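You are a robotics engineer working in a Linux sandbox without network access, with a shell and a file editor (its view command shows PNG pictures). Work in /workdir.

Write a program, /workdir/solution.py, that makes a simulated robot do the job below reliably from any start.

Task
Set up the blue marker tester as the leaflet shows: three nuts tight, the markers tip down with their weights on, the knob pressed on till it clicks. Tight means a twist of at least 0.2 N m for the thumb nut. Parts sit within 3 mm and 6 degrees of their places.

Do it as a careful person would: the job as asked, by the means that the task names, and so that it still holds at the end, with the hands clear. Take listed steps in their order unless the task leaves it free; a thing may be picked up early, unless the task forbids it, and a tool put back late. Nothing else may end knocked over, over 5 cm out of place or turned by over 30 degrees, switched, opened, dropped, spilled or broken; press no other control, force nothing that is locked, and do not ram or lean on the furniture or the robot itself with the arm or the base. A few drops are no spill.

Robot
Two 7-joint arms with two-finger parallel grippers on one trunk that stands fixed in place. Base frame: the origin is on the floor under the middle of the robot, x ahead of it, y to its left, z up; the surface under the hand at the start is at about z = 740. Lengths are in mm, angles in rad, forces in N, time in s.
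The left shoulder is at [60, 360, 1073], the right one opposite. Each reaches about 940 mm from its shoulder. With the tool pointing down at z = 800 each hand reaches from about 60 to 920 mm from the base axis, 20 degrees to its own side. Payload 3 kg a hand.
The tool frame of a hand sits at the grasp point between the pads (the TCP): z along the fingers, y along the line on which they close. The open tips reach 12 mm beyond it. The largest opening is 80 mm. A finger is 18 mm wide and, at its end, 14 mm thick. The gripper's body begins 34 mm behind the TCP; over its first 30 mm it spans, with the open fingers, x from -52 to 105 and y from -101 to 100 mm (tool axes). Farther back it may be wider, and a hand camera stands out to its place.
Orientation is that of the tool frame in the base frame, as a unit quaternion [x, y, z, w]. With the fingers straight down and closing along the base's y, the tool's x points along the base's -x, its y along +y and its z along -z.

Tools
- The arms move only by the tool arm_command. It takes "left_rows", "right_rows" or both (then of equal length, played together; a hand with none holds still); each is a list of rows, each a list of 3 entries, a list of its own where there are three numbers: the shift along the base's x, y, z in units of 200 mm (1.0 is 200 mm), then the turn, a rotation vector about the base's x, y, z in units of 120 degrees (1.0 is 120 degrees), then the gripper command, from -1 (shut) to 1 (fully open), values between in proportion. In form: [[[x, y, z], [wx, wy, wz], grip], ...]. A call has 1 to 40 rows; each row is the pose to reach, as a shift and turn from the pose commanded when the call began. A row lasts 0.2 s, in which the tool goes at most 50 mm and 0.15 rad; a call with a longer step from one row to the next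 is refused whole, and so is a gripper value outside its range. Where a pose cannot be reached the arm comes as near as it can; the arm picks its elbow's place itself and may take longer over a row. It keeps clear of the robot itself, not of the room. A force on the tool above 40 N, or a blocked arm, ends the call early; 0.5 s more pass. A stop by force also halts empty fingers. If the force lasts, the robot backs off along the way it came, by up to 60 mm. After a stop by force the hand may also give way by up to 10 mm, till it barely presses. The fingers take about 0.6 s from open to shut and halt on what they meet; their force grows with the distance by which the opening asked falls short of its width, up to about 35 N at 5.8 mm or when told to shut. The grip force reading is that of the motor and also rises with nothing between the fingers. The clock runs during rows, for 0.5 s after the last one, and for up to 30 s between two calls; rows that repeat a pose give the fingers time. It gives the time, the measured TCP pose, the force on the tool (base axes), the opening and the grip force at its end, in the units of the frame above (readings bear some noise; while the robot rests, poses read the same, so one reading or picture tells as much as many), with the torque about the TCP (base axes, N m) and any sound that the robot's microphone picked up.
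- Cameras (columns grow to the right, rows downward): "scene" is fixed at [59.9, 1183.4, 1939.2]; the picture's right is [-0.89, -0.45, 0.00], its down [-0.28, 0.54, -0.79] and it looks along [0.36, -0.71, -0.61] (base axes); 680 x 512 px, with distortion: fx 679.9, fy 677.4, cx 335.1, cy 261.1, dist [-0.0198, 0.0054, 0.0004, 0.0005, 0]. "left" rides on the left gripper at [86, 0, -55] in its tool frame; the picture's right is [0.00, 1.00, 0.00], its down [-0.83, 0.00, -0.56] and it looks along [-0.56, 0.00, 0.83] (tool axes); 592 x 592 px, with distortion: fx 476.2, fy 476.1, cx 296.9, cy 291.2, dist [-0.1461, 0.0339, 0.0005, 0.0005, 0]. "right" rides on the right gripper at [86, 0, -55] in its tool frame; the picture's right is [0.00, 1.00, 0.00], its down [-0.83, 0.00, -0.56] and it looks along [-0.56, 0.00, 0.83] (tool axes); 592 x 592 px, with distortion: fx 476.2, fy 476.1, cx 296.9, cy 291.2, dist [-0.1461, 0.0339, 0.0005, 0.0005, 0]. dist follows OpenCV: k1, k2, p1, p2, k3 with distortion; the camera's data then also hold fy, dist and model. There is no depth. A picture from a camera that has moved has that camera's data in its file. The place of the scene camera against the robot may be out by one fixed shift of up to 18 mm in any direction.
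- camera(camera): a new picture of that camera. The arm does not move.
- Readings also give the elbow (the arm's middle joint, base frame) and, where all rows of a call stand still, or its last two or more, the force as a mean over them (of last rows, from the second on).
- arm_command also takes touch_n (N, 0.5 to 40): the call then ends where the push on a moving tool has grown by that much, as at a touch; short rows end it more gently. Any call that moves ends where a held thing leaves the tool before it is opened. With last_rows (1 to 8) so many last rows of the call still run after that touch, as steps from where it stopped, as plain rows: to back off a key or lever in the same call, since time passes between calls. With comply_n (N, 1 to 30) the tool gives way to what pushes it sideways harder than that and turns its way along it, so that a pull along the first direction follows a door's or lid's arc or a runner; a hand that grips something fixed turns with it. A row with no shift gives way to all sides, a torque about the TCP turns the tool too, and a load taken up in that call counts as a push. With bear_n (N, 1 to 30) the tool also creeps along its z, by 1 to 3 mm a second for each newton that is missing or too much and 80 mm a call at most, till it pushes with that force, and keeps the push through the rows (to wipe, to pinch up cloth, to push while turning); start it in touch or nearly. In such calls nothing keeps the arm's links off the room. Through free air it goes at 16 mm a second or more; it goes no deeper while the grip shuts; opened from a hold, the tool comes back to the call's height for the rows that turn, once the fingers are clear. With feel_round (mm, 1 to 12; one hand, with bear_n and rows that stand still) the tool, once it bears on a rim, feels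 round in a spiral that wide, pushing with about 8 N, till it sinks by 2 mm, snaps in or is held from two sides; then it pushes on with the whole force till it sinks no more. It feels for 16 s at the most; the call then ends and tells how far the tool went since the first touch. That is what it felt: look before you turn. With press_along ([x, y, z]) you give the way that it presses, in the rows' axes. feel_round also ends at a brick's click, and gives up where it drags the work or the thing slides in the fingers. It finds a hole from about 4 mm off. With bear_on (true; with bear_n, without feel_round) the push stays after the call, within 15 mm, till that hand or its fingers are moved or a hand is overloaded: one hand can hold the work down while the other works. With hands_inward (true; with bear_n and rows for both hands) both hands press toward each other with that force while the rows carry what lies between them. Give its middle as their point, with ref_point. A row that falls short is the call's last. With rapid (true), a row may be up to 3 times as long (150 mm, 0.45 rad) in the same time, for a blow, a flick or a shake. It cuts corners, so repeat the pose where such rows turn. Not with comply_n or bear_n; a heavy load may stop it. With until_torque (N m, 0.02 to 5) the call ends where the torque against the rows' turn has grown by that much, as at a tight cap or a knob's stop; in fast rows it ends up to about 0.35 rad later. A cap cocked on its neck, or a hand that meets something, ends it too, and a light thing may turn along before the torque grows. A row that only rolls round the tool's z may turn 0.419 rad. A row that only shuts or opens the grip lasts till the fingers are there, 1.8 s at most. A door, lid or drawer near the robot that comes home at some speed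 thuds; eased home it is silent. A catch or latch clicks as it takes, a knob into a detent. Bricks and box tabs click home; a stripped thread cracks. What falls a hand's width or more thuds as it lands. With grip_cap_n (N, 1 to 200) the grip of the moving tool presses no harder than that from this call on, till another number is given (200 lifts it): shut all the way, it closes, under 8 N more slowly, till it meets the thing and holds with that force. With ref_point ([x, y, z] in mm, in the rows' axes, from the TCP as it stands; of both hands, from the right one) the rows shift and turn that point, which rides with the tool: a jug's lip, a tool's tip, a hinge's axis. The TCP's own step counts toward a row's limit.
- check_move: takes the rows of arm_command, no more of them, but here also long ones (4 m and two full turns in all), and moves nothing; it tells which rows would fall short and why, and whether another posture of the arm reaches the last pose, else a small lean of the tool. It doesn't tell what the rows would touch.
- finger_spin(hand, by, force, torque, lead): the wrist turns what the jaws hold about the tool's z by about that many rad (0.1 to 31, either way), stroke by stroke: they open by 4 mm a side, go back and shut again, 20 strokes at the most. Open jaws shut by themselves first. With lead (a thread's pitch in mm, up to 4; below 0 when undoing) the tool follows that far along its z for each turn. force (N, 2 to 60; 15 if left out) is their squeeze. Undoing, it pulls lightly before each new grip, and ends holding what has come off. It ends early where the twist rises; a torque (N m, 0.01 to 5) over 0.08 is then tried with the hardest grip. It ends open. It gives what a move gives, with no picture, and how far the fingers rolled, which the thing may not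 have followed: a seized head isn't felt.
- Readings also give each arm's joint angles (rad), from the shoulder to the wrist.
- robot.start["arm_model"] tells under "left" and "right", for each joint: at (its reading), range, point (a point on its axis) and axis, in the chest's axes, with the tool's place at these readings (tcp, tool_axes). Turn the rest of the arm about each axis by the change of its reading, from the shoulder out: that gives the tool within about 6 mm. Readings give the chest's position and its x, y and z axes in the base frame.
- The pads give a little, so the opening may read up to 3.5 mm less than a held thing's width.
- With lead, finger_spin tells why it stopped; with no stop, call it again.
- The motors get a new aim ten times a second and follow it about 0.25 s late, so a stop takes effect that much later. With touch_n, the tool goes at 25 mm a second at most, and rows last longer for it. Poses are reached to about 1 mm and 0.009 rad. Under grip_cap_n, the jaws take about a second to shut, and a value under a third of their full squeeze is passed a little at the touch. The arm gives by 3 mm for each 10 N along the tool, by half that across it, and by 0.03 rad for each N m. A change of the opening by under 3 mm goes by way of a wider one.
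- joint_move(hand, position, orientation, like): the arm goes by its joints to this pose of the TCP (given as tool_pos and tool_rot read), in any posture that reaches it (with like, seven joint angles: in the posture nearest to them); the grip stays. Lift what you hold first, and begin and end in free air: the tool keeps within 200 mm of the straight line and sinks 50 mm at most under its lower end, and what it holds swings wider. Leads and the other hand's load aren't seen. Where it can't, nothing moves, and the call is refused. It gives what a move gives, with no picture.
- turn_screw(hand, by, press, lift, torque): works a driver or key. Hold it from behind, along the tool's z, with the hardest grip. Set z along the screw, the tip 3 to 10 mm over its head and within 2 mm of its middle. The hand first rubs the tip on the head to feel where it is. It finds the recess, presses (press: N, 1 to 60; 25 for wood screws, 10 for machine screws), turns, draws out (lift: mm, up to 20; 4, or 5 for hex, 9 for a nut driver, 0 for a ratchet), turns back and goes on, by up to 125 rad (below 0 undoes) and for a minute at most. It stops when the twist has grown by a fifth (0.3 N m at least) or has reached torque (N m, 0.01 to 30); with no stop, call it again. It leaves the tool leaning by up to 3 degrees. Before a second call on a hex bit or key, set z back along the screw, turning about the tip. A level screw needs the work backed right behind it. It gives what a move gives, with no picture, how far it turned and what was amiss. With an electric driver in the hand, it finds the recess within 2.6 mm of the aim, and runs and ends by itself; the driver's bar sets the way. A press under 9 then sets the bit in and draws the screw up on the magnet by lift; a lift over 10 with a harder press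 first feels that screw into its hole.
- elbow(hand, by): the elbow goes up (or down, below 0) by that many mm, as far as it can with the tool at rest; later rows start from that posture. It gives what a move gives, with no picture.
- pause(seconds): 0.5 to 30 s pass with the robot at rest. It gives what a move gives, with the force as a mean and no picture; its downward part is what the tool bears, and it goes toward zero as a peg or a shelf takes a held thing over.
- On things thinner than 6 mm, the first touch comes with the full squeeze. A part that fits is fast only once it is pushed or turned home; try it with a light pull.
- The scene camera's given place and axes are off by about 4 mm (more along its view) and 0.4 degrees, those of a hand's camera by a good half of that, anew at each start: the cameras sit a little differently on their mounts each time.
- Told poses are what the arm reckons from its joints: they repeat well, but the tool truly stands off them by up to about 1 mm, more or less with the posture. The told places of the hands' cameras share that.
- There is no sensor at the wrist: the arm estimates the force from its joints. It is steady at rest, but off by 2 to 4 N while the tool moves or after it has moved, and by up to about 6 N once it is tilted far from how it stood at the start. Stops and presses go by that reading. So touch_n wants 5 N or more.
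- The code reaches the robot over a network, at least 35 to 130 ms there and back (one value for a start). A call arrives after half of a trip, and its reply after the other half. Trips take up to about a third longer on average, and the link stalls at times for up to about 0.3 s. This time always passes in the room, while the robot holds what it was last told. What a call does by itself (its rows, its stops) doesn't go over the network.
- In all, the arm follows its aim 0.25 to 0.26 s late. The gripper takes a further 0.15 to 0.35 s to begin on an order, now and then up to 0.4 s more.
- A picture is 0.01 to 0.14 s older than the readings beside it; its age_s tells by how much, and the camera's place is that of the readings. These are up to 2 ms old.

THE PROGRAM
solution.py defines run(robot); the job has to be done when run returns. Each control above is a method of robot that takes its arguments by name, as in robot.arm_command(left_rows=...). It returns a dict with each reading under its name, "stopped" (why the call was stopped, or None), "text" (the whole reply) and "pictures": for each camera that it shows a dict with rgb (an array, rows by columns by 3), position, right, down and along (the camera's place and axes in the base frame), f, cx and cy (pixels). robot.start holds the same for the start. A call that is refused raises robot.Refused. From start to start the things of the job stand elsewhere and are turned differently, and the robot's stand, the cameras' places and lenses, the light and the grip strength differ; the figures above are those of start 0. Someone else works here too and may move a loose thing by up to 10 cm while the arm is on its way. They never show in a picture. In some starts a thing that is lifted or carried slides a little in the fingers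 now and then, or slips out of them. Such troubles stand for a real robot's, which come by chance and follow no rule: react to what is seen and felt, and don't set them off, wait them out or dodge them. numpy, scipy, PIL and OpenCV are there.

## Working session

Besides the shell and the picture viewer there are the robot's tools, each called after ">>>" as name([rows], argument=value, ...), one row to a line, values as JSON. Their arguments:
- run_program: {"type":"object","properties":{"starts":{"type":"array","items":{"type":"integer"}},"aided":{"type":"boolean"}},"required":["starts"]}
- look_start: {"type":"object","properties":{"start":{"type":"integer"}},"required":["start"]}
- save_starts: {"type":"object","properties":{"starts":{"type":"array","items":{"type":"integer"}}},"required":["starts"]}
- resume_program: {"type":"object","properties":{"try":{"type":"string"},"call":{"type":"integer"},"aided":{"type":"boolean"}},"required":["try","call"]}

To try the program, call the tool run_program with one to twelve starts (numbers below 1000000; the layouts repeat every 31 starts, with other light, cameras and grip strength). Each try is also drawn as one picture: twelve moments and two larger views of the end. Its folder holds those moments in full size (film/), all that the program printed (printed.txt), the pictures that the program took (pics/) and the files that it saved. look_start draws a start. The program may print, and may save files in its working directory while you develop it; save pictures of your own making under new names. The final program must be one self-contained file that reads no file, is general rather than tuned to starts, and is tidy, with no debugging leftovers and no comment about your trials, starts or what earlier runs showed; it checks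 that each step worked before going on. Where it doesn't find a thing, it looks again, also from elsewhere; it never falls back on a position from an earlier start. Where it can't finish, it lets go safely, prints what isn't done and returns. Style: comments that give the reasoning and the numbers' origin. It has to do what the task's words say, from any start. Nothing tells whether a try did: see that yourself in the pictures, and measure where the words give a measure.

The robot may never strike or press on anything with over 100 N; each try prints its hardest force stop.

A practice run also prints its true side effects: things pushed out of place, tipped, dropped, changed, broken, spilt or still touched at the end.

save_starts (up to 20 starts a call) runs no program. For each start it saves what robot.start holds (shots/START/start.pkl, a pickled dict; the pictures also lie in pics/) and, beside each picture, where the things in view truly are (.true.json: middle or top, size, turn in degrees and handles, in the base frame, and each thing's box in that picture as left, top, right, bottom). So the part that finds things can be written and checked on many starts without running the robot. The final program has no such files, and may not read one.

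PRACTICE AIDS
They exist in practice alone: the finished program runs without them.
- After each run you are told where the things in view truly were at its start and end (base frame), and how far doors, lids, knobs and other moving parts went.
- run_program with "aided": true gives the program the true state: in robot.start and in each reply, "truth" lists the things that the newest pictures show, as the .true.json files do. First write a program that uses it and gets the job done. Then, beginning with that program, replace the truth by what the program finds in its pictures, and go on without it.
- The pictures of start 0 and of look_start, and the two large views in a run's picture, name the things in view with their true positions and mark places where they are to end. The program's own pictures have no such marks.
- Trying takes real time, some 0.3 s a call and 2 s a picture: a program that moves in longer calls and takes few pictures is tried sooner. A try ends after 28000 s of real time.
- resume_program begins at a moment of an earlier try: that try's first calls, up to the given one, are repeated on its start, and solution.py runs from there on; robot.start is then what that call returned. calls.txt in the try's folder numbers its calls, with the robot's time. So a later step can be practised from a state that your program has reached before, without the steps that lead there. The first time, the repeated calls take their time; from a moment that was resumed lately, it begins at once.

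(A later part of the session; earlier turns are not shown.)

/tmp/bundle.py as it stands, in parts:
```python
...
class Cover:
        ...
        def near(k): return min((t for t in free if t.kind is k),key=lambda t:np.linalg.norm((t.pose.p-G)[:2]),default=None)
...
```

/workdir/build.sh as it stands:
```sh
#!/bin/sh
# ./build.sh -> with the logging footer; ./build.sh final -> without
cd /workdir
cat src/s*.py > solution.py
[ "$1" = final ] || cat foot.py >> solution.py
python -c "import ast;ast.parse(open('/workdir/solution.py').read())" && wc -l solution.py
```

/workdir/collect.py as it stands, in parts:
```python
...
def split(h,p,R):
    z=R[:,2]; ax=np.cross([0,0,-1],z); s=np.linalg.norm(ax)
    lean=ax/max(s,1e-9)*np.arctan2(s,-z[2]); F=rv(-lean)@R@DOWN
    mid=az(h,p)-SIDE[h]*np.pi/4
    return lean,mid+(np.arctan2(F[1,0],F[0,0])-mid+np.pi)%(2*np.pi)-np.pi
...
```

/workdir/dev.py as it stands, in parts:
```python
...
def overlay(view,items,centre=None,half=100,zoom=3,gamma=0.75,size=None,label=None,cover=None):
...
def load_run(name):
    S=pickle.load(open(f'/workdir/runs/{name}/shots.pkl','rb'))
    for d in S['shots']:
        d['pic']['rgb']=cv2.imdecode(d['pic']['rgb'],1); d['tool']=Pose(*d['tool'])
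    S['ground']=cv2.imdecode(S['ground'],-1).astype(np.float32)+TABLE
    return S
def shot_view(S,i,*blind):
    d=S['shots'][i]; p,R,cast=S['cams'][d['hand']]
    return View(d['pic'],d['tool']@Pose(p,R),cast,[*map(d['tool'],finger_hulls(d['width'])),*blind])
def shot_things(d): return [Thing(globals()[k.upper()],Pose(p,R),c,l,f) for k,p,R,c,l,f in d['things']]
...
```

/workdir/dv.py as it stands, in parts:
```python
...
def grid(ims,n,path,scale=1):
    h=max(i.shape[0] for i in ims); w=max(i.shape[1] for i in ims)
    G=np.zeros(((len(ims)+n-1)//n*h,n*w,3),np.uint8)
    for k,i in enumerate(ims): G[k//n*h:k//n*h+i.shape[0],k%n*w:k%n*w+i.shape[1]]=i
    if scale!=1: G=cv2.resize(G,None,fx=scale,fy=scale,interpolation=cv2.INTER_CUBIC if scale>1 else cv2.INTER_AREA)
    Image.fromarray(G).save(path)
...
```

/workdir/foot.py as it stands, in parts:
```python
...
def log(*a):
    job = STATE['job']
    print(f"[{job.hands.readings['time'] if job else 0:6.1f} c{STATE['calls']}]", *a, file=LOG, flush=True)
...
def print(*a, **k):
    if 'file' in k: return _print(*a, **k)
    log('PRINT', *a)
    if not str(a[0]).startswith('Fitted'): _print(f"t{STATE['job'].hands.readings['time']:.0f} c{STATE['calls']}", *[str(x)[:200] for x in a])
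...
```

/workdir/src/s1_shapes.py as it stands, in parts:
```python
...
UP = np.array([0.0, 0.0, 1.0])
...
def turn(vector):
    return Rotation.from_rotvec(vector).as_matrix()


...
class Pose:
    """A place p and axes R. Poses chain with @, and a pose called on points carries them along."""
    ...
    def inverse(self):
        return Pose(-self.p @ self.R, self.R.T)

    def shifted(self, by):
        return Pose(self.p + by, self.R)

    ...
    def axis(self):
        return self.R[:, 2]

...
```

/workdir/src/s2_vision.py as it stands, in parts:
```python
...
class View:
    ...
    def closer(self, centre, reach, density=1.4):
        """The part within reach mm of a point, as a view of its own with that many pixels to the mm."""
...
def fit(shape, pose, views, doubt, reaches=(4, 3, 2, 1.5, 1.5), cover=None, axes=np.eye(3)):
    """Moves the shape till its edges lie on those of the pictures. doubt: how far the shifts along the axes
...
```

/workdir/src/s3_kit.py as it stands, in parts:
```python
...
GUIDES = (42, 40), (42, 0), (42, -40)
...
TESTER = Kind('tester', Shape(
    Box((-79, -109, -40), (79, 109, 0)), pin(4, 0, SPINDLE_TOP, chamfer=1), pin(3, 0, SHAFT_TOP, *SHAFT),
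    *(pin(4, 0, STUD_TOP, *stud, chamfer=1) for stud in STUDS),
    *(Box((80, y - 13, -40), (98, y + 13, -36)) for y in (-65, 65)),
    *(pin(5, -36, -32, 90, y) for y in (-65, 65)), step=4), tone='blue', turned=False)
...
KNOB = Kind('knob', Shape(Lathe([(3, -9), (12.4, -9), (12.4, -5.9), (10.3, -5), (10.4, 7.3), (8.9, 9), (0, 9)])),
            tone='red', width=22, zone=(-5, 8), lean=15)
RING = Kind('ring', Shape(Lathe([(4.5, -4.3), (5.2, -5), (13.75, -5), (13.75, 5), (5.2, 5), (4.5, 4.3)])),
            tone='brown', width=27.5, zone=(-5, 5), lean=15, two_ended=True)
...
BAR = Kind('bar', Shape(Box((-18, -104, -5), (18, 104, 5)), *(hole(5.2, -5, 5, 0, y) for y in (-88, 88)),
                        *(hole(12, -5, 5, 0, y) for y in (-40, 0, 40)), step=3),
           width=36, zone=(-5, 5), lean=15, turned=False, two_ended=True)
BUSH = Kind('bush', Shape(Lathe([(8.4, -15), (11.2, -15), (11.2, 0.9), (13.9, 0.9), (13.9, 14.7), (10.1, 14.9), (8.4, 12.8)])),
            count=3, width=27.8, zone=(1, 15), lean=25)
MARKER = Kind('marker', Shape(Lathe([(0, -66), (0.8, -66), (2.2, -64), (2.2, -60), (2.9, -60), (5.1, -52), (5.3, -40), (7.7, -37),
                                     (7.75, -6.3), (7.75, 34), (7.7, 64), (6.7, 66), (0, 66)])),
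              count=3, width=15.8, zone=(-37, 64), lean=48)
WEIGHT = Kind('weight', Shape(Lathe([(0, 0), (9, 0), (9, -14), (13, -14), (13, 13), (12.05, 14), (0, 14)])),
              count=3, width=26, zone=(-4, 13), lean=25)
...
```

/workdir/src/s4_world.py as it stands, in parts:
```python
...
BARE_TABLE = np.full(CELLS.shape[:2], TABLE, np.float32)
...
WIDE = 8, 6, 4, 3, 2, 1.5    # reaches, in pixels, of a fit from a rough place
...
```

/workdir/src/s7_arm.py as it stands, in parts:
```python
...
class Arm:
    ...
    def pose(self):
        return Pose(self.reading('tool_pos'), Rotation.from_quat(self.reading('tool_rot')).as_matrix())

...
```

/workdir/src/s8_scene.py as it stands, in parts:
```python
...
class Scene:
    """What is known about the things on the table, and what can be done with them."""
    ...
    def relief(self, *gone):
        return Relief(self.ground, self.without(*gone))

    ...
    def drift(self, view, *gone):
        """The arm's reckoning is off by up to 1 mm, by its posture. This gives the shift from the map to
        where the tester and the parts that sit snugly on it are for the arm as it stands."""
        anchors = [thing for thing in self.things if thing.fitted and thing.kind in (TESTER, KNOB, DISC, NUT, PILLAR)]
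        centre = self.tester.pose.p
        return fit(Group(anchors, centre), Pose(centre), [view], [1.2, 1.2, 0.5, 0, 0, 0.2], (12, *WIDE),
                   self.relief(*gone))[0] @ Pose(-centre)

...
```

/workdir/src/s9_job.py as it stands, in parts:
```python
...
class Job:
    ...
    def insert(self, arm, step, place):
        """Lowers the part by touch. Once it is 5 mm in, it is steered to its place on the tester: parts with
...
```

```bash
cd /workdir; export OMP_NUM_THREADS=1; cat > /tmp/watch.py <<'E'
import sys,re; sys.path.insert(0,'/tmp')
from bundle import *
run=sys.argv[1]; S=load_run(run); L=open(f'/workdir/runs/{run}/log.txt').read().split('\n')
W=[(l.split('WATCH')[1],int(re.search(r'#(\d+)',L[k+1]).group(1))) for k,l in enumerate(L) if 'WATCH' in l]
d=S['shots'][W[0][1]]; sc=Scene(); sc.things=[t for t in shot_things(d) if t.fitted]; sc.ground=BARE_TABLE; sc.tester=sc.things[0]; T=sc.tester.pose
G=T([42,0,0]); near=lambda k: min((t for t in sc.things if t.kind is k),key=lambda t:np.linalg.norm((t.pose.p-G)[:2]))
m,b,w=near(MARKER),near(BUSH),near(WEIGHT); dr=sc.drift(shot_view(S,W[0][1])); ims=[]
for tag,j in W:
    v=shot_view(S,j); v.camera=dr.inverse()@v.camera; vv=v.closer(m.pose.p+10*UP,110,2.2)
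    r=lambda t,doubt,starts: max((fit(t.kind.shape,s,[vv],doubt,(12,*WIDE),Cover([o for o in (m,b,w,near(BAR)) if o is not t])) for s in starts),key=lambda f:f[1])
    pm,s1=r(m,[0.01,3,.3,3,0.01,0],[Pose(m.pose.p,turn([a,0,0])) for a in (-.05,0,.05)]); pb,s2=r(b,[0.01,1.5,.5,3,0.01,0],[b.pose]); pw,s3=r(w,[0.01,3,2,3,0.01,0],[w.pose.shifted([0,y,z]) for y in (-3,0,3) for z in (0,4)])
    y=lambda p:'%+.1f'%(p-G)[1]; a=lambda p:'%+.1f'%np.degrees(p.axis[1])
    print(f'{tag:32}','t',y(pm([0,0,-66])),'top',y(pm([0,0,66])),'z%.1f'%pm.p[2],'| b',y(pb([0,0,-4])),a(pb),'z%.1f'%pb.p[2],'| w',y(pw.p),a(pw),'z%.1f'%pw.p[2],'  %.2f %.2f %.2f'%(s1,s2,s3))
    ims.append(overlay(v,[],m.pose.p+10*UP,half=150,size=450,label=tag)[:,150:300])
grid(ims[:24],12,'/tmp/a.png')
E
python /tmp/watch.py 030_start3
```

```text
 start None                      t -1.7 top +0.9 z862.0 | b -0.2 +0.3 z859.2 | w +0.4 +1.1 z928.3   0.33 0.31 0.30
 lifted None                     t -1.5 top +0.5 z862.0 | b -0.1 +0.7 z859.6 | w -4.6 +1.8 z926.9   0.30 0.34 0.13
 halt [-0.45, -0.02, 2.71]       t -1.5 top +0.8 z862.0 | b -0.3 +0.4 z859.2 | w +0.6 -0.4 z930.2   0.33 0.34 0.24
 2 [-0.35, 2.58, 4.21]           t -2.9 top +3.6 z862.0 | b +0.0 +0.3 z859.2 | w +2.8 -0.3 z932.5   0.27 0.35 0.24
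 3 [-0.05, 2.58, 3.51]           t -3.2 top +3.6 z862.0 | b +0.0 +0.3 z859.2 | w +3.2 +0.7 z931.2   0.28 0.36 0.21
 4 [0.05, 3.78, 3.91]            t -4.5 top +5.2 z862.0 | b +0.2 +0.5 z859.3 | w +4.5 -0.5 z931.3   0.29 0.33 0.27
 2.2 [-0.75, 2.38, 4.31]         t -4.2 top +4.0 z862.0 | b -0.1 +0.2 z859.2 | w +3.1 +1.1 z932.5   0.28 0.31 0.26
 down [1.65, 2.18, 0.31]         t -4.3 top +4.0 z862.0 | b -0.1 +0.2 z859.3 | w +3.0 -1.1 z928.8   0.28 0.32 0.21
 open [1.65, 2.18, 0.31]         t -4.3 top +6.2 z862.0 | b +1.0 +0.2 z859.2 | w -3.2 -1.7 z927.9   0.26 0.17 0.22
 later [1.65, 2.18, 0.31]        t -4.4 top +6.3 z862.0 | b +0.9 +0.4 z859.2 | w -3.3 -1.1 z927.8   0.25 0.17 0.24
 off None                        t -4.3 top +6.2 z862.0 | b +0.7 +0.9 z859.3 | w +5.1 +1.6 z928.3   0.27 0.19 0.26
 lifted None                     t -4.4 top +5.1 z862.0 | b +0.3 +0.5 z859.5 | w -1.8 +0.6 z927.2   0.28 0.31 0.12
 halt [0.01, -0.1, 3.25]         t -3.9 top +2.8 z862.0 | b -0.3 +0.5 z859.3 | w +2.4 +0.2 z929.3   0.28 0.32 0.25
 -1 [0.31, -1.2, 4.05]           t -4.1 top +1.0 z862.0 | b -1.1 +0.3 z859.2 | w +0.9 +0.3 z930.3   0.30 0.36 0.27
 -2.5 [-0.39, -2.4, 4.05]        t -3.7 top +0.2 z862.0 | b -1.1 -0.2 z859.2 | w -0.2 +1.0 z930.6   0.31 0.30 0.25
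 -3.5 [0.21, -3.3, 3.65]         t -3.1 top -1.3 z862.0 | b -1.1 -0.3 z859.3 | w -1.3 +0.6 z930.5   0.30 0.35 0.25
 -4.5 [-0.39, -4.4, 4.25]        t -1.5 top -2.6 z862.0 | b -1.2 -0.3 z859.3 | w -2.3 +1.0 z930.9   0.31 0.31 0.30
 -2.7 [0.11, -2.7, 3.75]         t -1.0 top -0.1 z862.0 | b -0.5 -0.1 z859.1 | w -0.1 +0.9 z930.3   0.29 0.31 0.23
 down [0.91, -1.9, 1.85]         t -1.0 top +0.1 z862.0 | b -0.4 -0.1 z859.2 | w +0.5 +0.7 z928.8   0.29 0.33 0.23
 open [0.91, -1.9, 1.75]         t -1.0 top -0.7 z862.0 | b -0.4 +0.0 z859.3 | w -0.7 +0.5 z928.5   0.29 0.34 0.25
 later [0.91, -1.9, 1.75]        t -1.1 top -0.3 z862.0 | b -0.4 -0.1 z859.3 | w -0.6 +0.4 z928.4   0.28 0.33 0.24
 off None                        t -0.8 top -0.8 z862.0 | b -0.5 -0.2 z859.3 | w -0.6 +0.5 z928.6   0.28 0.32 0.31
 lifted None                     t -1.1 top -0.4 z862.0 | b -0.4 -0.2 z859.4 | w +5.1 -1.2 z926.5   0.30 0.30 0.17
 halt [-0.04, 0.09, 4.03]        t -0.9 top +0.4 z862.0 | b -0.2 -0.2 z859.4 | w +0.5 -0.2 z932.1   0.32 0.34 0.21
 ring [-0.24, 3.09, 4.33]        t -4.0 top +4.5 z862.0 | b -0.0 +0.7 z859.3 | w +3.8 +0.0 z932.6   0.28 0.34 0.21
 0.8 [-0.44, 1.09, 4.13]         t -4.1 top +1.7 z862.0 | b -1.0 +0.5 z859.3 | w +1.0 -0.3 z932.4   0.29 0.35 0.23
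 down [-0.14, 1.39, 0.03]        t -3.5 top +2.4 z862.0 | b -0.3 +0.2 z859.2 | w +1.9 +0.1 z928.6   0.29 0.33 0.22
 open [-0.24, 1.39, 0.03]        t -3.7 top +5.1 z862.0 | b +0.6 +0.1 z859.2 | w -6.3 -1.1 z927.7   0.25 0.16 0.25
 later [-0.24, 1.39, 0.03]       t -3.7 top +5.2 z862.0 | b +0.5 +0.5 z859.3 | w -3.8 -1.4 z927.9   0.29 0.18 0.24
 off None                        t -3.6 top +5.0 z862.0 | b +0.3 +0.4 z859.3 | w +4.3 +1.4 z928.0   0.27 0.18 0.29
 lifted None                     t -3.5 top +3.6 z862.0 | b -0.0 +0.2 z859.2 | w -2.2 +0.7 z926.4   0.25 0.33 0.13
 halt [0.42, -0.07, 2.73]        t -3.3 top +1.4 z862.0 | b -0.6 +0.7 z859.1 | w +0.7 +0.1 z931.2   0.31 0.34 0.25
 -4 [-0.48, -3.07, 4.53]         t -0.9 top -2.3 z862.0 | b -0.6 +0.1 z859.1 | w -2.1 -0.8 z932.8   0.31 0.33 0.26
 -1 [0.12, -1.27, 3.53]          t -0.7 top -0.9 z862.0 | b -0.6 +0.2 z859.2 | w -0.9 +0.5 z932.1   0.29 0.34 0.28
 down [0.52, -1.17, -0.27]       t -1.0 top -0.7 z862.0 | b -0.6 +0.5 z859.1 | w -0.8 -0.5 z928.1   0.30 0.34 0.23
 open [0.62, -1.07, -0.17]       t -1.0 top -1.2 z862.0 | b -0.4 -0.5 z859.4 | w -1.7 +0.7 z928.6   0.27 0.31 0.22
 later [0.62, -1.07, -0.17]      t -1.2 top -0.9 z862.0 | b -0.3 -0.7 z859.3 | w -1.6 +0.5 z928.5   0.27 0.28 0.22
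 off None                        t -1.5 top -1.8 z862.0 | b -1.0 -0.3 z859.5 | w -2.0 +0.4 z928.7   0.29 0.33 0.23
 lifted None                     t -1.2 top -0.8 z862.0 | b -0.5 -0.4 z859.3 | w +4.4 +0.1 z926.1   0.30 0.26 0.17
 halt [-0.49, -0.22, 2.95]       t -1.2 top -0.3 z862.0 | b -0.4 -0.3 z859.5 | w -0.5 -0.3 z931.9   0.30 0.37 0.20
 3.2 [0.31, 3.18, 4.05]          t -2.6 top +3.5 z862.0 | b +0.0 +0.8 z859.4 | w +3.2 -0.5 z932.8   0.25 0.34 0.23
 0 [0.01, -0.02, 4.05]           t -3.1 top +0.4 z862.0 | b -0.7 +0.3 z859.3 | w -0.5 -0.6 z932.7   0.29 0.29 0.20
 down [0.21, 0.38, -0.35]        t -3.2 top +0.7 z862.0 | b -0.6 -0.3 z859.3 | w +0.1 -1.2 z928.4   0.31 0.32 0.19
 open [0.41, 0.28, -0.35]        t -2.5 top +3.6 z862.0 | b +0.1 +0.5 z859.3 | w +2.4 +0.6 z928.3   0.25 0.34 0.21
 later [0.41, 0.28, -0.35]       t -2.6 top +3.6 z862.0 | b +0.2 +0.1 z859.3 | w +2.4 +0.2 z928.1   0.28 0.31 0.21
 off None                        t -2.7 top +3.5 z862.0 | b +0.0 +0.7 z859.4 | w +2.5 +1.3 z928.5   0.25 0.33 0.24
```

View /tmp/a.png

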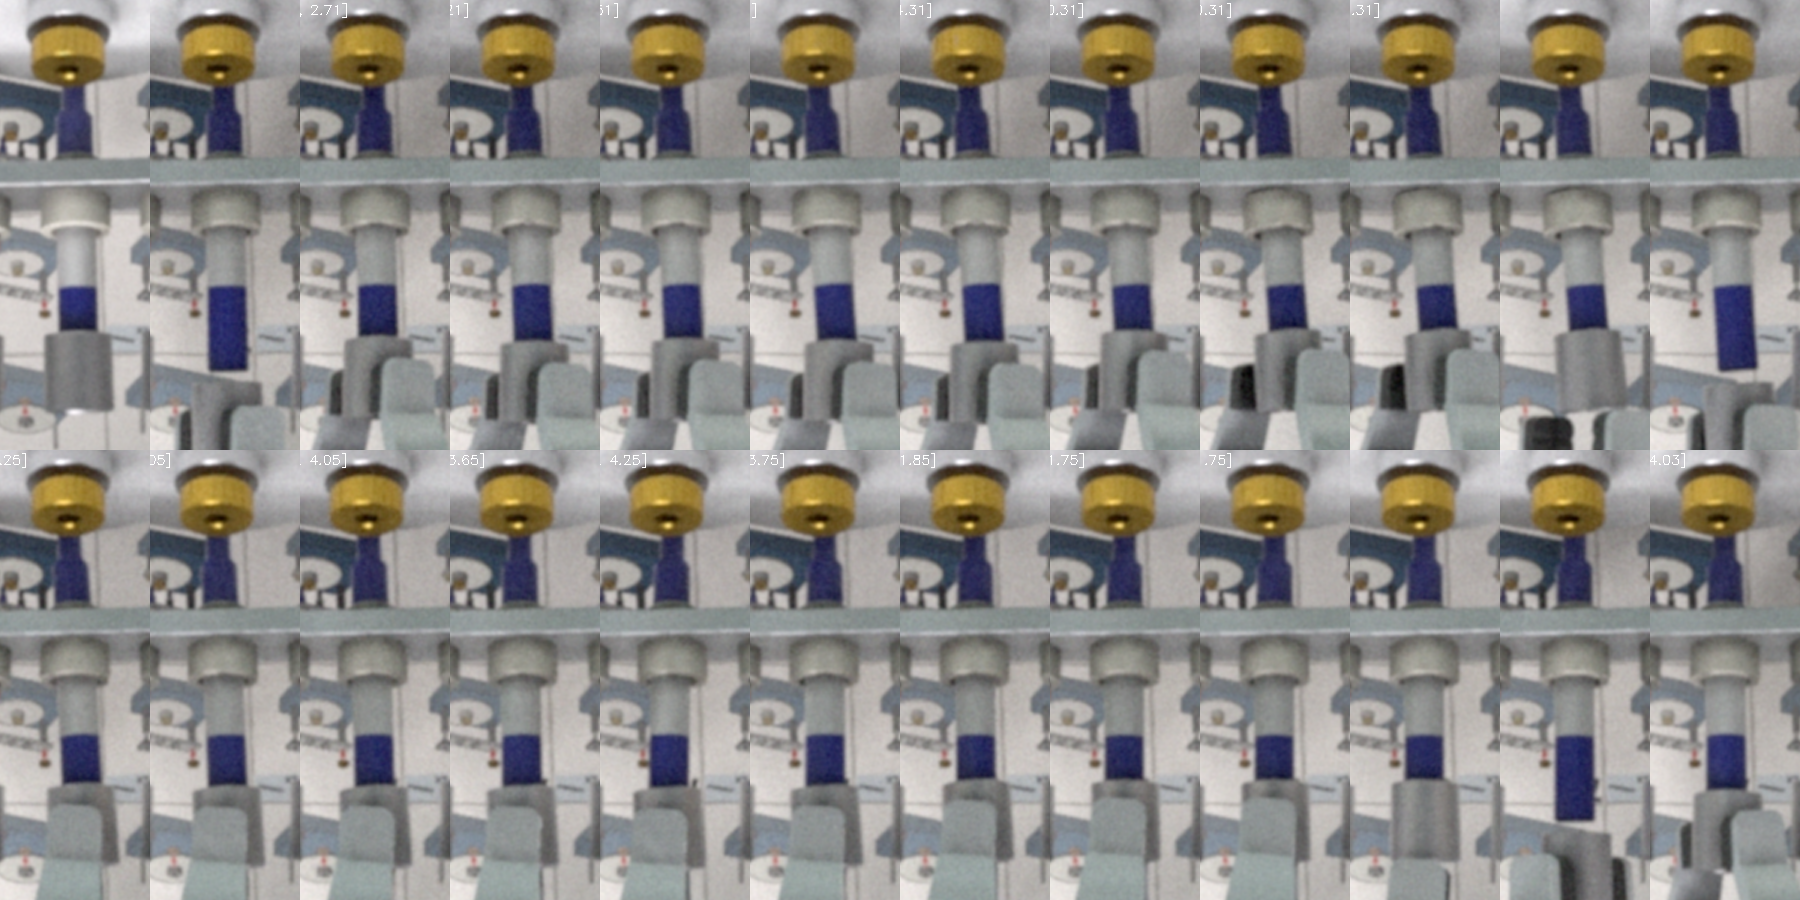

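```bash
cd /workdir; export OMP_NUM_THREADS=1
cat > /tmp/g1.py <<'E'
import sys,re; sys.path.insert(0,'/tmp')
from bundle import *
def gauge(S,js,six=True):
    d=S['shots'][js[0]]; sc=Scene(); sc.things=[t for t in shot_things(d) if t.fitted]; sc.ground=S['ground']; sc.tester=sc.things[0]; T=sc.tester.pose
    views=[shot_view(S,j) for j in js]
    for v in views: v.camera=sc.drift(v).inverse()@v.camera
    free=[t for t in sc.things if t.kind in (BAR,MARKER,WEIGHT)]
    for t in free:
        near=[v.closer(t.pose.p,t.kind.size+20,2.2) for v in views]
        cover=Cover([o for o in sc.things if o is not t and o.kind not in (RING,TESTER,KNOB)]) if six else sc.relief(t)
        doubt={BAR:[.6,.6,.2,0,0,.3],MARKER:[2,2,.2,2,2,0],WEIGHT:[3,3,.3,2,2,0]}[t.kind]
        t.pose,t.score=fit(t.kind.shape,t.pose,near,doubt,(12,*WIDE),cover)
    bar=free[0]; out=[]
    for g in GUIDES:
        G=T([*g,0]); near=lambda k: min((t for t in free if t.kind is k),key=lambda t:np.linalg.norm((t.pose.p-G)[:2]),default=None)
        f=lambda p:'%+.1f %+.1f'%tuple((p-G)[:2]); m=near(MARKER); w=near(WEIGHT)
        out.append(f't {f(m.pose([0,0,-66]))} s{m.score:.2f}'+(f' w {f(w.pose.p)} s{w.score:.2f}' if w else ''))
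    print('c %+.1f %+.1f |'%tuple((bar.pose.p-T([42,0,0]))[:2]),' | '.join(out))
if __name__=='__main__':
  S=load_run('028_start3')
  for b in (51,65):
    for sub in ((0,1,2,3,4),(2,4),(0,3),(0,2,4)):
        print(sub,end=' '); gauge(S,[b+k for k in sub])
E
time python /tmp/g1.py
```

```text
(0, 1, 2, 3, 4) c -0.2 -0.4 | t -1.4 +0.6 s0.54 | t -1.6 -0.7 s0.53 | t -1.0 -0.4 s0.55
(2, 4) c +0.2 -0.4 | t -1.5 +0.6 s0.53 | t -1.5 -0.7 s0.50 | t -0.9 -0.4 s0.53
(0, 3) c -0.2 +0.0 | t -1.4 +0.7 s0.58 | t -1.8 -0.6 s0.57 | t -1.1 -0.3 s0.58
(0, 2, 4) c -0.2 -0.4 | t -1.5 +0.7 s0.56 | t -1.6 -0.6 s0.54 | t -1.0 -0.4 s0.56
(0, 1, 2, 3, 4) c -0.2 -0.4 | t -1.8 +0.5 s0.58 w +2.1 -3.5 s0.64 | t -1.9 -0.8 s0.54 w +3.3 +0.1 s0.63 | t -1.0 -0.4 s0.57 w +2.8 -1.1 s0.65
(2, 4) c +0.2 -0.4 | t -1.9 +0.3 s0.56 w +2.3 -3.4 s0.67 | t -1.8 -1.0 s0.48 w +3.4 +0.2 s0.62 | t -1.0 -0.6 s0.54 w +2.8 -1.1 s0.62
(0, 3) c -0.3 -0.0 | t -1.9 +0.6 s0.60 w +2.0 -3.4 s0.69 | t -1.9 -0.8 s0.60 w +3.1 +0.1 s0.66 | t -1.0 -0.3 s0.62 w +2.5 -1.1 s0.70
(0, 2, 4) c -0.1 -0.4 | t -1.8 +0.5 s0.57 w +2.0 -3.4 s0.62 | t -1.8 -0.8 s0.53 w +3.1 +0.2 s0.59 | t -1.0 -0.4 s0.57 w +2.6 -1.1 s0.62
real	0m11.516s
user	0m11.280s
sys	0m0.150s
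```

```bash
cd /workdir; ls; wc -l src/*; cat build.sh; cat src/s3_kit.py
```

```text
bak
big.pkl
build.sh
collect.py
dev.py
dv.py
foot.py
lib0.py
lib1.py
mounts0.pkl
pics
runs
shots
solution.py
src
start0
tab.py
v
worlds.pkl
   192 src/s1_shapes.py
   190 src/s2_vision.py
   171 src/s3_kit.py
   143 src/s4_world.py
   221 src/s5_search.py
   466 src/s6_plan.py
   221 src/s7_arm.py
   260 src/s8_scene.py
   371 src/s9_job.py
  2235 total
#!/bin/sh
# ./build.sh -> with the logging footer; ./build.sh final -> without
cd /workdir
cat src/s*.py > solution.py
[ "$1" = final ] || cat foot.py >> solution.py
python -c "import ast;ast.parse(open('/workdir/solution.py').read())" && wc -l solution.py


# ---------------------------------------------------------------- the kit

# All sizes are in mm, measured on the kit with the hand cameras. A part's origin is its middle, and
# its z points up once it is fitted.
TABLE = 740.0


@dataclass(eq=False)
class Kind:
    name: str
    shape: Shape
    count: int = 1
    tone: str = 'grey'
    width: float = 0       # across the place where it is gripped
    zone: tuple = (0, 0)   # the heights between which it can be gripped
    lean: float = 20       # degrees by which the hand may lean while it is fitted
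    turned: bool = True    # the same from all sides
    two_ended: bool = False

    def bottom(self):
        return self.shape.skin(4)[:, 2].min()

    def top(self):
        return self.shape.skin(4)[:, 2].max()

    def size(self):
        return np.linalg.norm(self.shape.skin(4), axis=1).max()


def pin(radius, low, high, x=0, y=0, chamfer=0):
    top = [(radius, high - chamfer), (radius - chamfer, high)] if chamfer else [(radius, high)]
    return Lathe([(0, low), (radius, low), *top, (0, high)], at=(x, y, 0))


def hole(radius, low, high, x=0, y=0):
    return Lathe([(0, low), (radius, low), (radius, high), (0, high)], at=(x, y, 0), cut=True)


# Places on the tester, from the middle of its top; x points away from the robot, y to the left.
SPINDLE, SHAFT = (0, 0), (-58, -82)
STUDS = (42, 88), (42, -88)
GUIDES = (42, 40), (42, 0), (42, -40)
SPINDLE_TOP, SHAFT_TOP, STUD_TOP = 40, 10, 90
TESTER = Kind('tester', Shape(
    Box((-79, -109, -40), (79, 109, 0)), pin(4, 0, SPINDLE_TOP, chamfer=1), pin(3, 0, SHAFT_TOP, *SHAFT),
    *(pin(4, 0, STUD_TOP, *stud, chamfer=1) for stud in STUDS),
    *(Box((80, y - 13, -40), (98, y + 13, -36)) for y in (-65, 65)),
    *(pin(5, -36, -32, 90, y) for y in (-65, 65)), step=4), tone='blue', turned=False)

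# The parts board with its pegs and the marker rack, from the middle of its top.
PILLAR_PEGS = [(50, y) for y in (-46, 0, 46)]
RACK_HOLES = [(100, y) for y in (-46, 0, 46)]
BOARD = Kind('board', Shape(
    Box((-125, -70, -10), (125, 70, 0)), Box((82, -70, 0), (118, 70, 48)),
    *(pin(radius, 0, 6, x, y) for x, radius in ((-100, 3.5), (-50, 7), (0, 7), (50, 3.5)) for y in (-46, 0, 46)),
    *(hole(9.5, 8, 48, *at) for at in RACK_HOLES), step=4), turned=False)

KNOB = Kind('knob', Shape(Lathe([(3, -9), (12.4, -9), (12.4, -5.9), (10.3, -5), (10.4, 7.3), (8.9, 9), (0, 9)])),
            tone='red', width=22, zone=(-5, 8), lean=15)
RING = Kind('ring', Shape(Lathe([(4.5, -4.3), (5.2, -5), (13.75, -5), (13.75, 5), (5.2, 5), (4.5, 4.3)])),
            tone='brown', width=27.5, zone=(-5, 5), lean=15, two_ended=True)
DISC_FACE = -5.3
DISC = Kind('disc', Shape(Lathe([(4.5, -10), (66, -10), (66, DISC_FACE), (15.6, DISC_FACE), (15.6, 9.8), (5.2, 9.8),
                                 (4.5, 9)]), step=3), width=31.2, zone=(-4, 10))
NUT = Kind('nut', Shape(Lathe([(4.3, -7.5), (8, -7.5), (8, -3.5), (13.2, -3.5), (13.2, 7.5), (5.1, 7.5), (4.3, 6.7)])),
           count=3, tone='yellow', width=26.4, zone=(-3.5, 7.5), lean=15)
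PILLAR = Kind('pillar', Shape(Lathe([(4.6, -35), (8.8, -35), (8.8, 35), (4.8, 35)])),
              count=2, width=17.8, zone=(-35, 35), lean=48, two_ended=True)
BAR = Kind('bar', Shape(Box((-18, -104, -5), (18, 104, 5)), *(hole(5.2, -5, 5, 0, y) for y in (-88, 88)),
                        *(hole(12, -5, 5, 0, y) for y in (-40, 0, 40)), step=3),
           width=36, zone=(-5, 5), lean=15, turned=False, two_ended=True)
BUSH = Kind('bush', Shape(Lathe([(8.4, -15), (11.2, -15), (11.2, 0.9), (13.9, 0.9), (13.9, 14.7), (10.1, 14.9), (8.4, 12.8)])),
            count=3, width=27.8, zone=(1, 15), lean=25)
MARKER = Kind('marker', Shape(Lathe([(0, -66), (0.8, -66), (2.2, -64), (2.2, -60), (2.9, -60), (5.1, -52), (5.3, -40), (7.7, -37),
                                     (7.75, -6.3), (7.75, 34), (7.7, 64), (6.7, 66), (0, 66)])),
              count=3, width=15.8, zone=(-37, 64), lean=48)
WEIGHT = Kind('weight', Shape(Lathe([(0, 0), (9, 0), (9, -14), (13, -14), (13, 13), (12.05, 14), (0, 14)])),
              count=3, width=26, zone=(-4, 13), lean=25)
SMALL_KINDS = KNOB, RING, NUT, BUSH, WEIGHT
PITCH = 1.25  # of the M8 threads

# A loaded marker leans till its own play (0.75 mm) and that of its bush (1 mm) are used up, which puts
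# the weight 3 mm off the guide, right at the limit. So the bar is set at the near end of its own play
# (1.2 mm), the tips a little nearer still, and each weight tips its marker over to the far side
# before it is set down. These are the ways, in mm along x, that the parts go just above their seats.
NUDGES = {BAR: (-1.8,), MARKER: (-1.7,), WEIGHT: (3.5, 1.4)}


@dataclass(eq=False)
class Step:
    title: str
    kind: Kind
    at: tuple          # where on the tester
    seat: float        # the height of the part's middle over the tester's top, once it is home
    mouth: float       # the height of the top of what it goes onto or into
    mate: Kind = TESTER
    colour: str = ''
    thing: object = None  # the part, once it is home
    failures: int = 0

    @property
    def depth(self):
        """From where the part meets its mate to where it is home."""
        return self.mouth - self.seat - self.kind.bottom

    @property
    def left_over(self):
        """What remains of that after a push: a nut goes 3 mm onto its thread, and is turned the rest."""
        return self.depth - 3 if self.kind is NUT else 0


def leaflet():
    """The leaflet's steps 2 to 10. It asks for the markers black, blue, red from the left."""
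    hands, thirds = ('left', 'right'), ('left', 'middle', 'right')
    return [Step('the knob', KNOB, SHAFT, 9, SHAFT_TOP),
            Step('the thrust ring', RING, SPINDLE, 5, SPINDLE_TOP),
            Step('the disc', DISC, SPINDLE, 20, SPINDLE_TOP),
            Step('the nut on the spindle', NUT, SPINDLE, 37.5, SPINDLE_TOP),
            *(Step(f'the {name} pillar', PILLAR, at, 35, STUD_TOP) for name, at in zip(hands, STUDS)),
            Step('the bar', BAR, GUIDES[1], 75, STUD_TOP),
            *(Step(f'the {name} nut', NUT, at, 87.5, STUD_TOP) for name, at in zip(hands, STUDS)),
            *(Step(f'the {name} bush', BUSH, at, 79, 80, BAR) for name, at in zip(thirds, GUIDES)),
            *(Step(f'the {colour} marker', MARKER, at, 82, 94, BUSH, colour) for colour, at in zip(('black', 'blue', 'red'), GUIDES)),
            *(Step(f'the {name} weight', WEIGHT, at, 148, 148, MARKER) for name, at in zip(thirds, GUIDES))]


# ---------------------------------------------------------------- the hand

# The hand camera's place on the hand, from the robot's description.
NOMINAL_MOUNT = Pose([86, 0, -55], np.array([[0, 1, 0], unit([-0.8277, 0, -0.5613]), unit([-0.5613, 0, 0.8277])]).T)


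def finger_hulls(opening):
    """Corner points round each finger, in the tool frame."""
    sections = (9.2, 0, 14, 10), (9.2, 0, 15, -8), (11, 2, 28, -24), (13, 2, 30, -38)
    return [np.array([(x, side * (opening / 2 + y), z) for half, inner, outer, z in sections
                      for x in (-half, half) for y in (inner, outer)]) for side in (1, -1)]


class FingerLines:
    """The edges of the finger tips that the hand's own camera sees well."""
    cut = False

    def __init__(self, opening):
        self.lines = [np.array(ends) * [1, side, 1] + [0, side * opening / 2, 0] for side in (1, -1) for ends in (
            [(9.12, 0.5, 9.16), (9.12, 8, 9.16)], [(9.12, 9.07, -4.6), (9.12, 9.07, 8.4)],
            [(9.12, 13.88, -4), (9.12, 13.88, 8.4)], [(-8.9, 1, -5.5), (-8.9, 7, -5.5)],
            [(-7, 8.28, -5.6), (7, 8.28, -5.6)])]

    def holds(self, points):
        return np.zeros(points.shape[:-1], bool)

    def edges(self, eye, step):
        return np.concatenate([line(start, end, step) for start, end in self.lines])


def true_mount(pictures, opening):
    """Each camera sits a few mm off its nominal place, too much for these fits. Where the fingers
    show in its pictures tells by how much."""
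    views = [View(picture, NOMINAL_MOUNT) for picture in pictures]
    fingers = Shape(FingerLines(opening), step=1.0)
    starts = [Pose(shift) for shift in itertools.product(np.arange(-7.5, 8, 2.5), repeat=3)]
    rough = max((fit(fingers, start, views[:1], [3, 3, 3, 0.2, 0.02, 0.2], (8, 5, 3)) for start in starts),
                key=lambda found: found[1])[0]
    pose, score = fit(fingers, Pose(rough.p), views, [3, 3, 3, 0.2, 0.02, 0.2])
    return pose.inverse() @ NOMINAL_MOUNT, score
```

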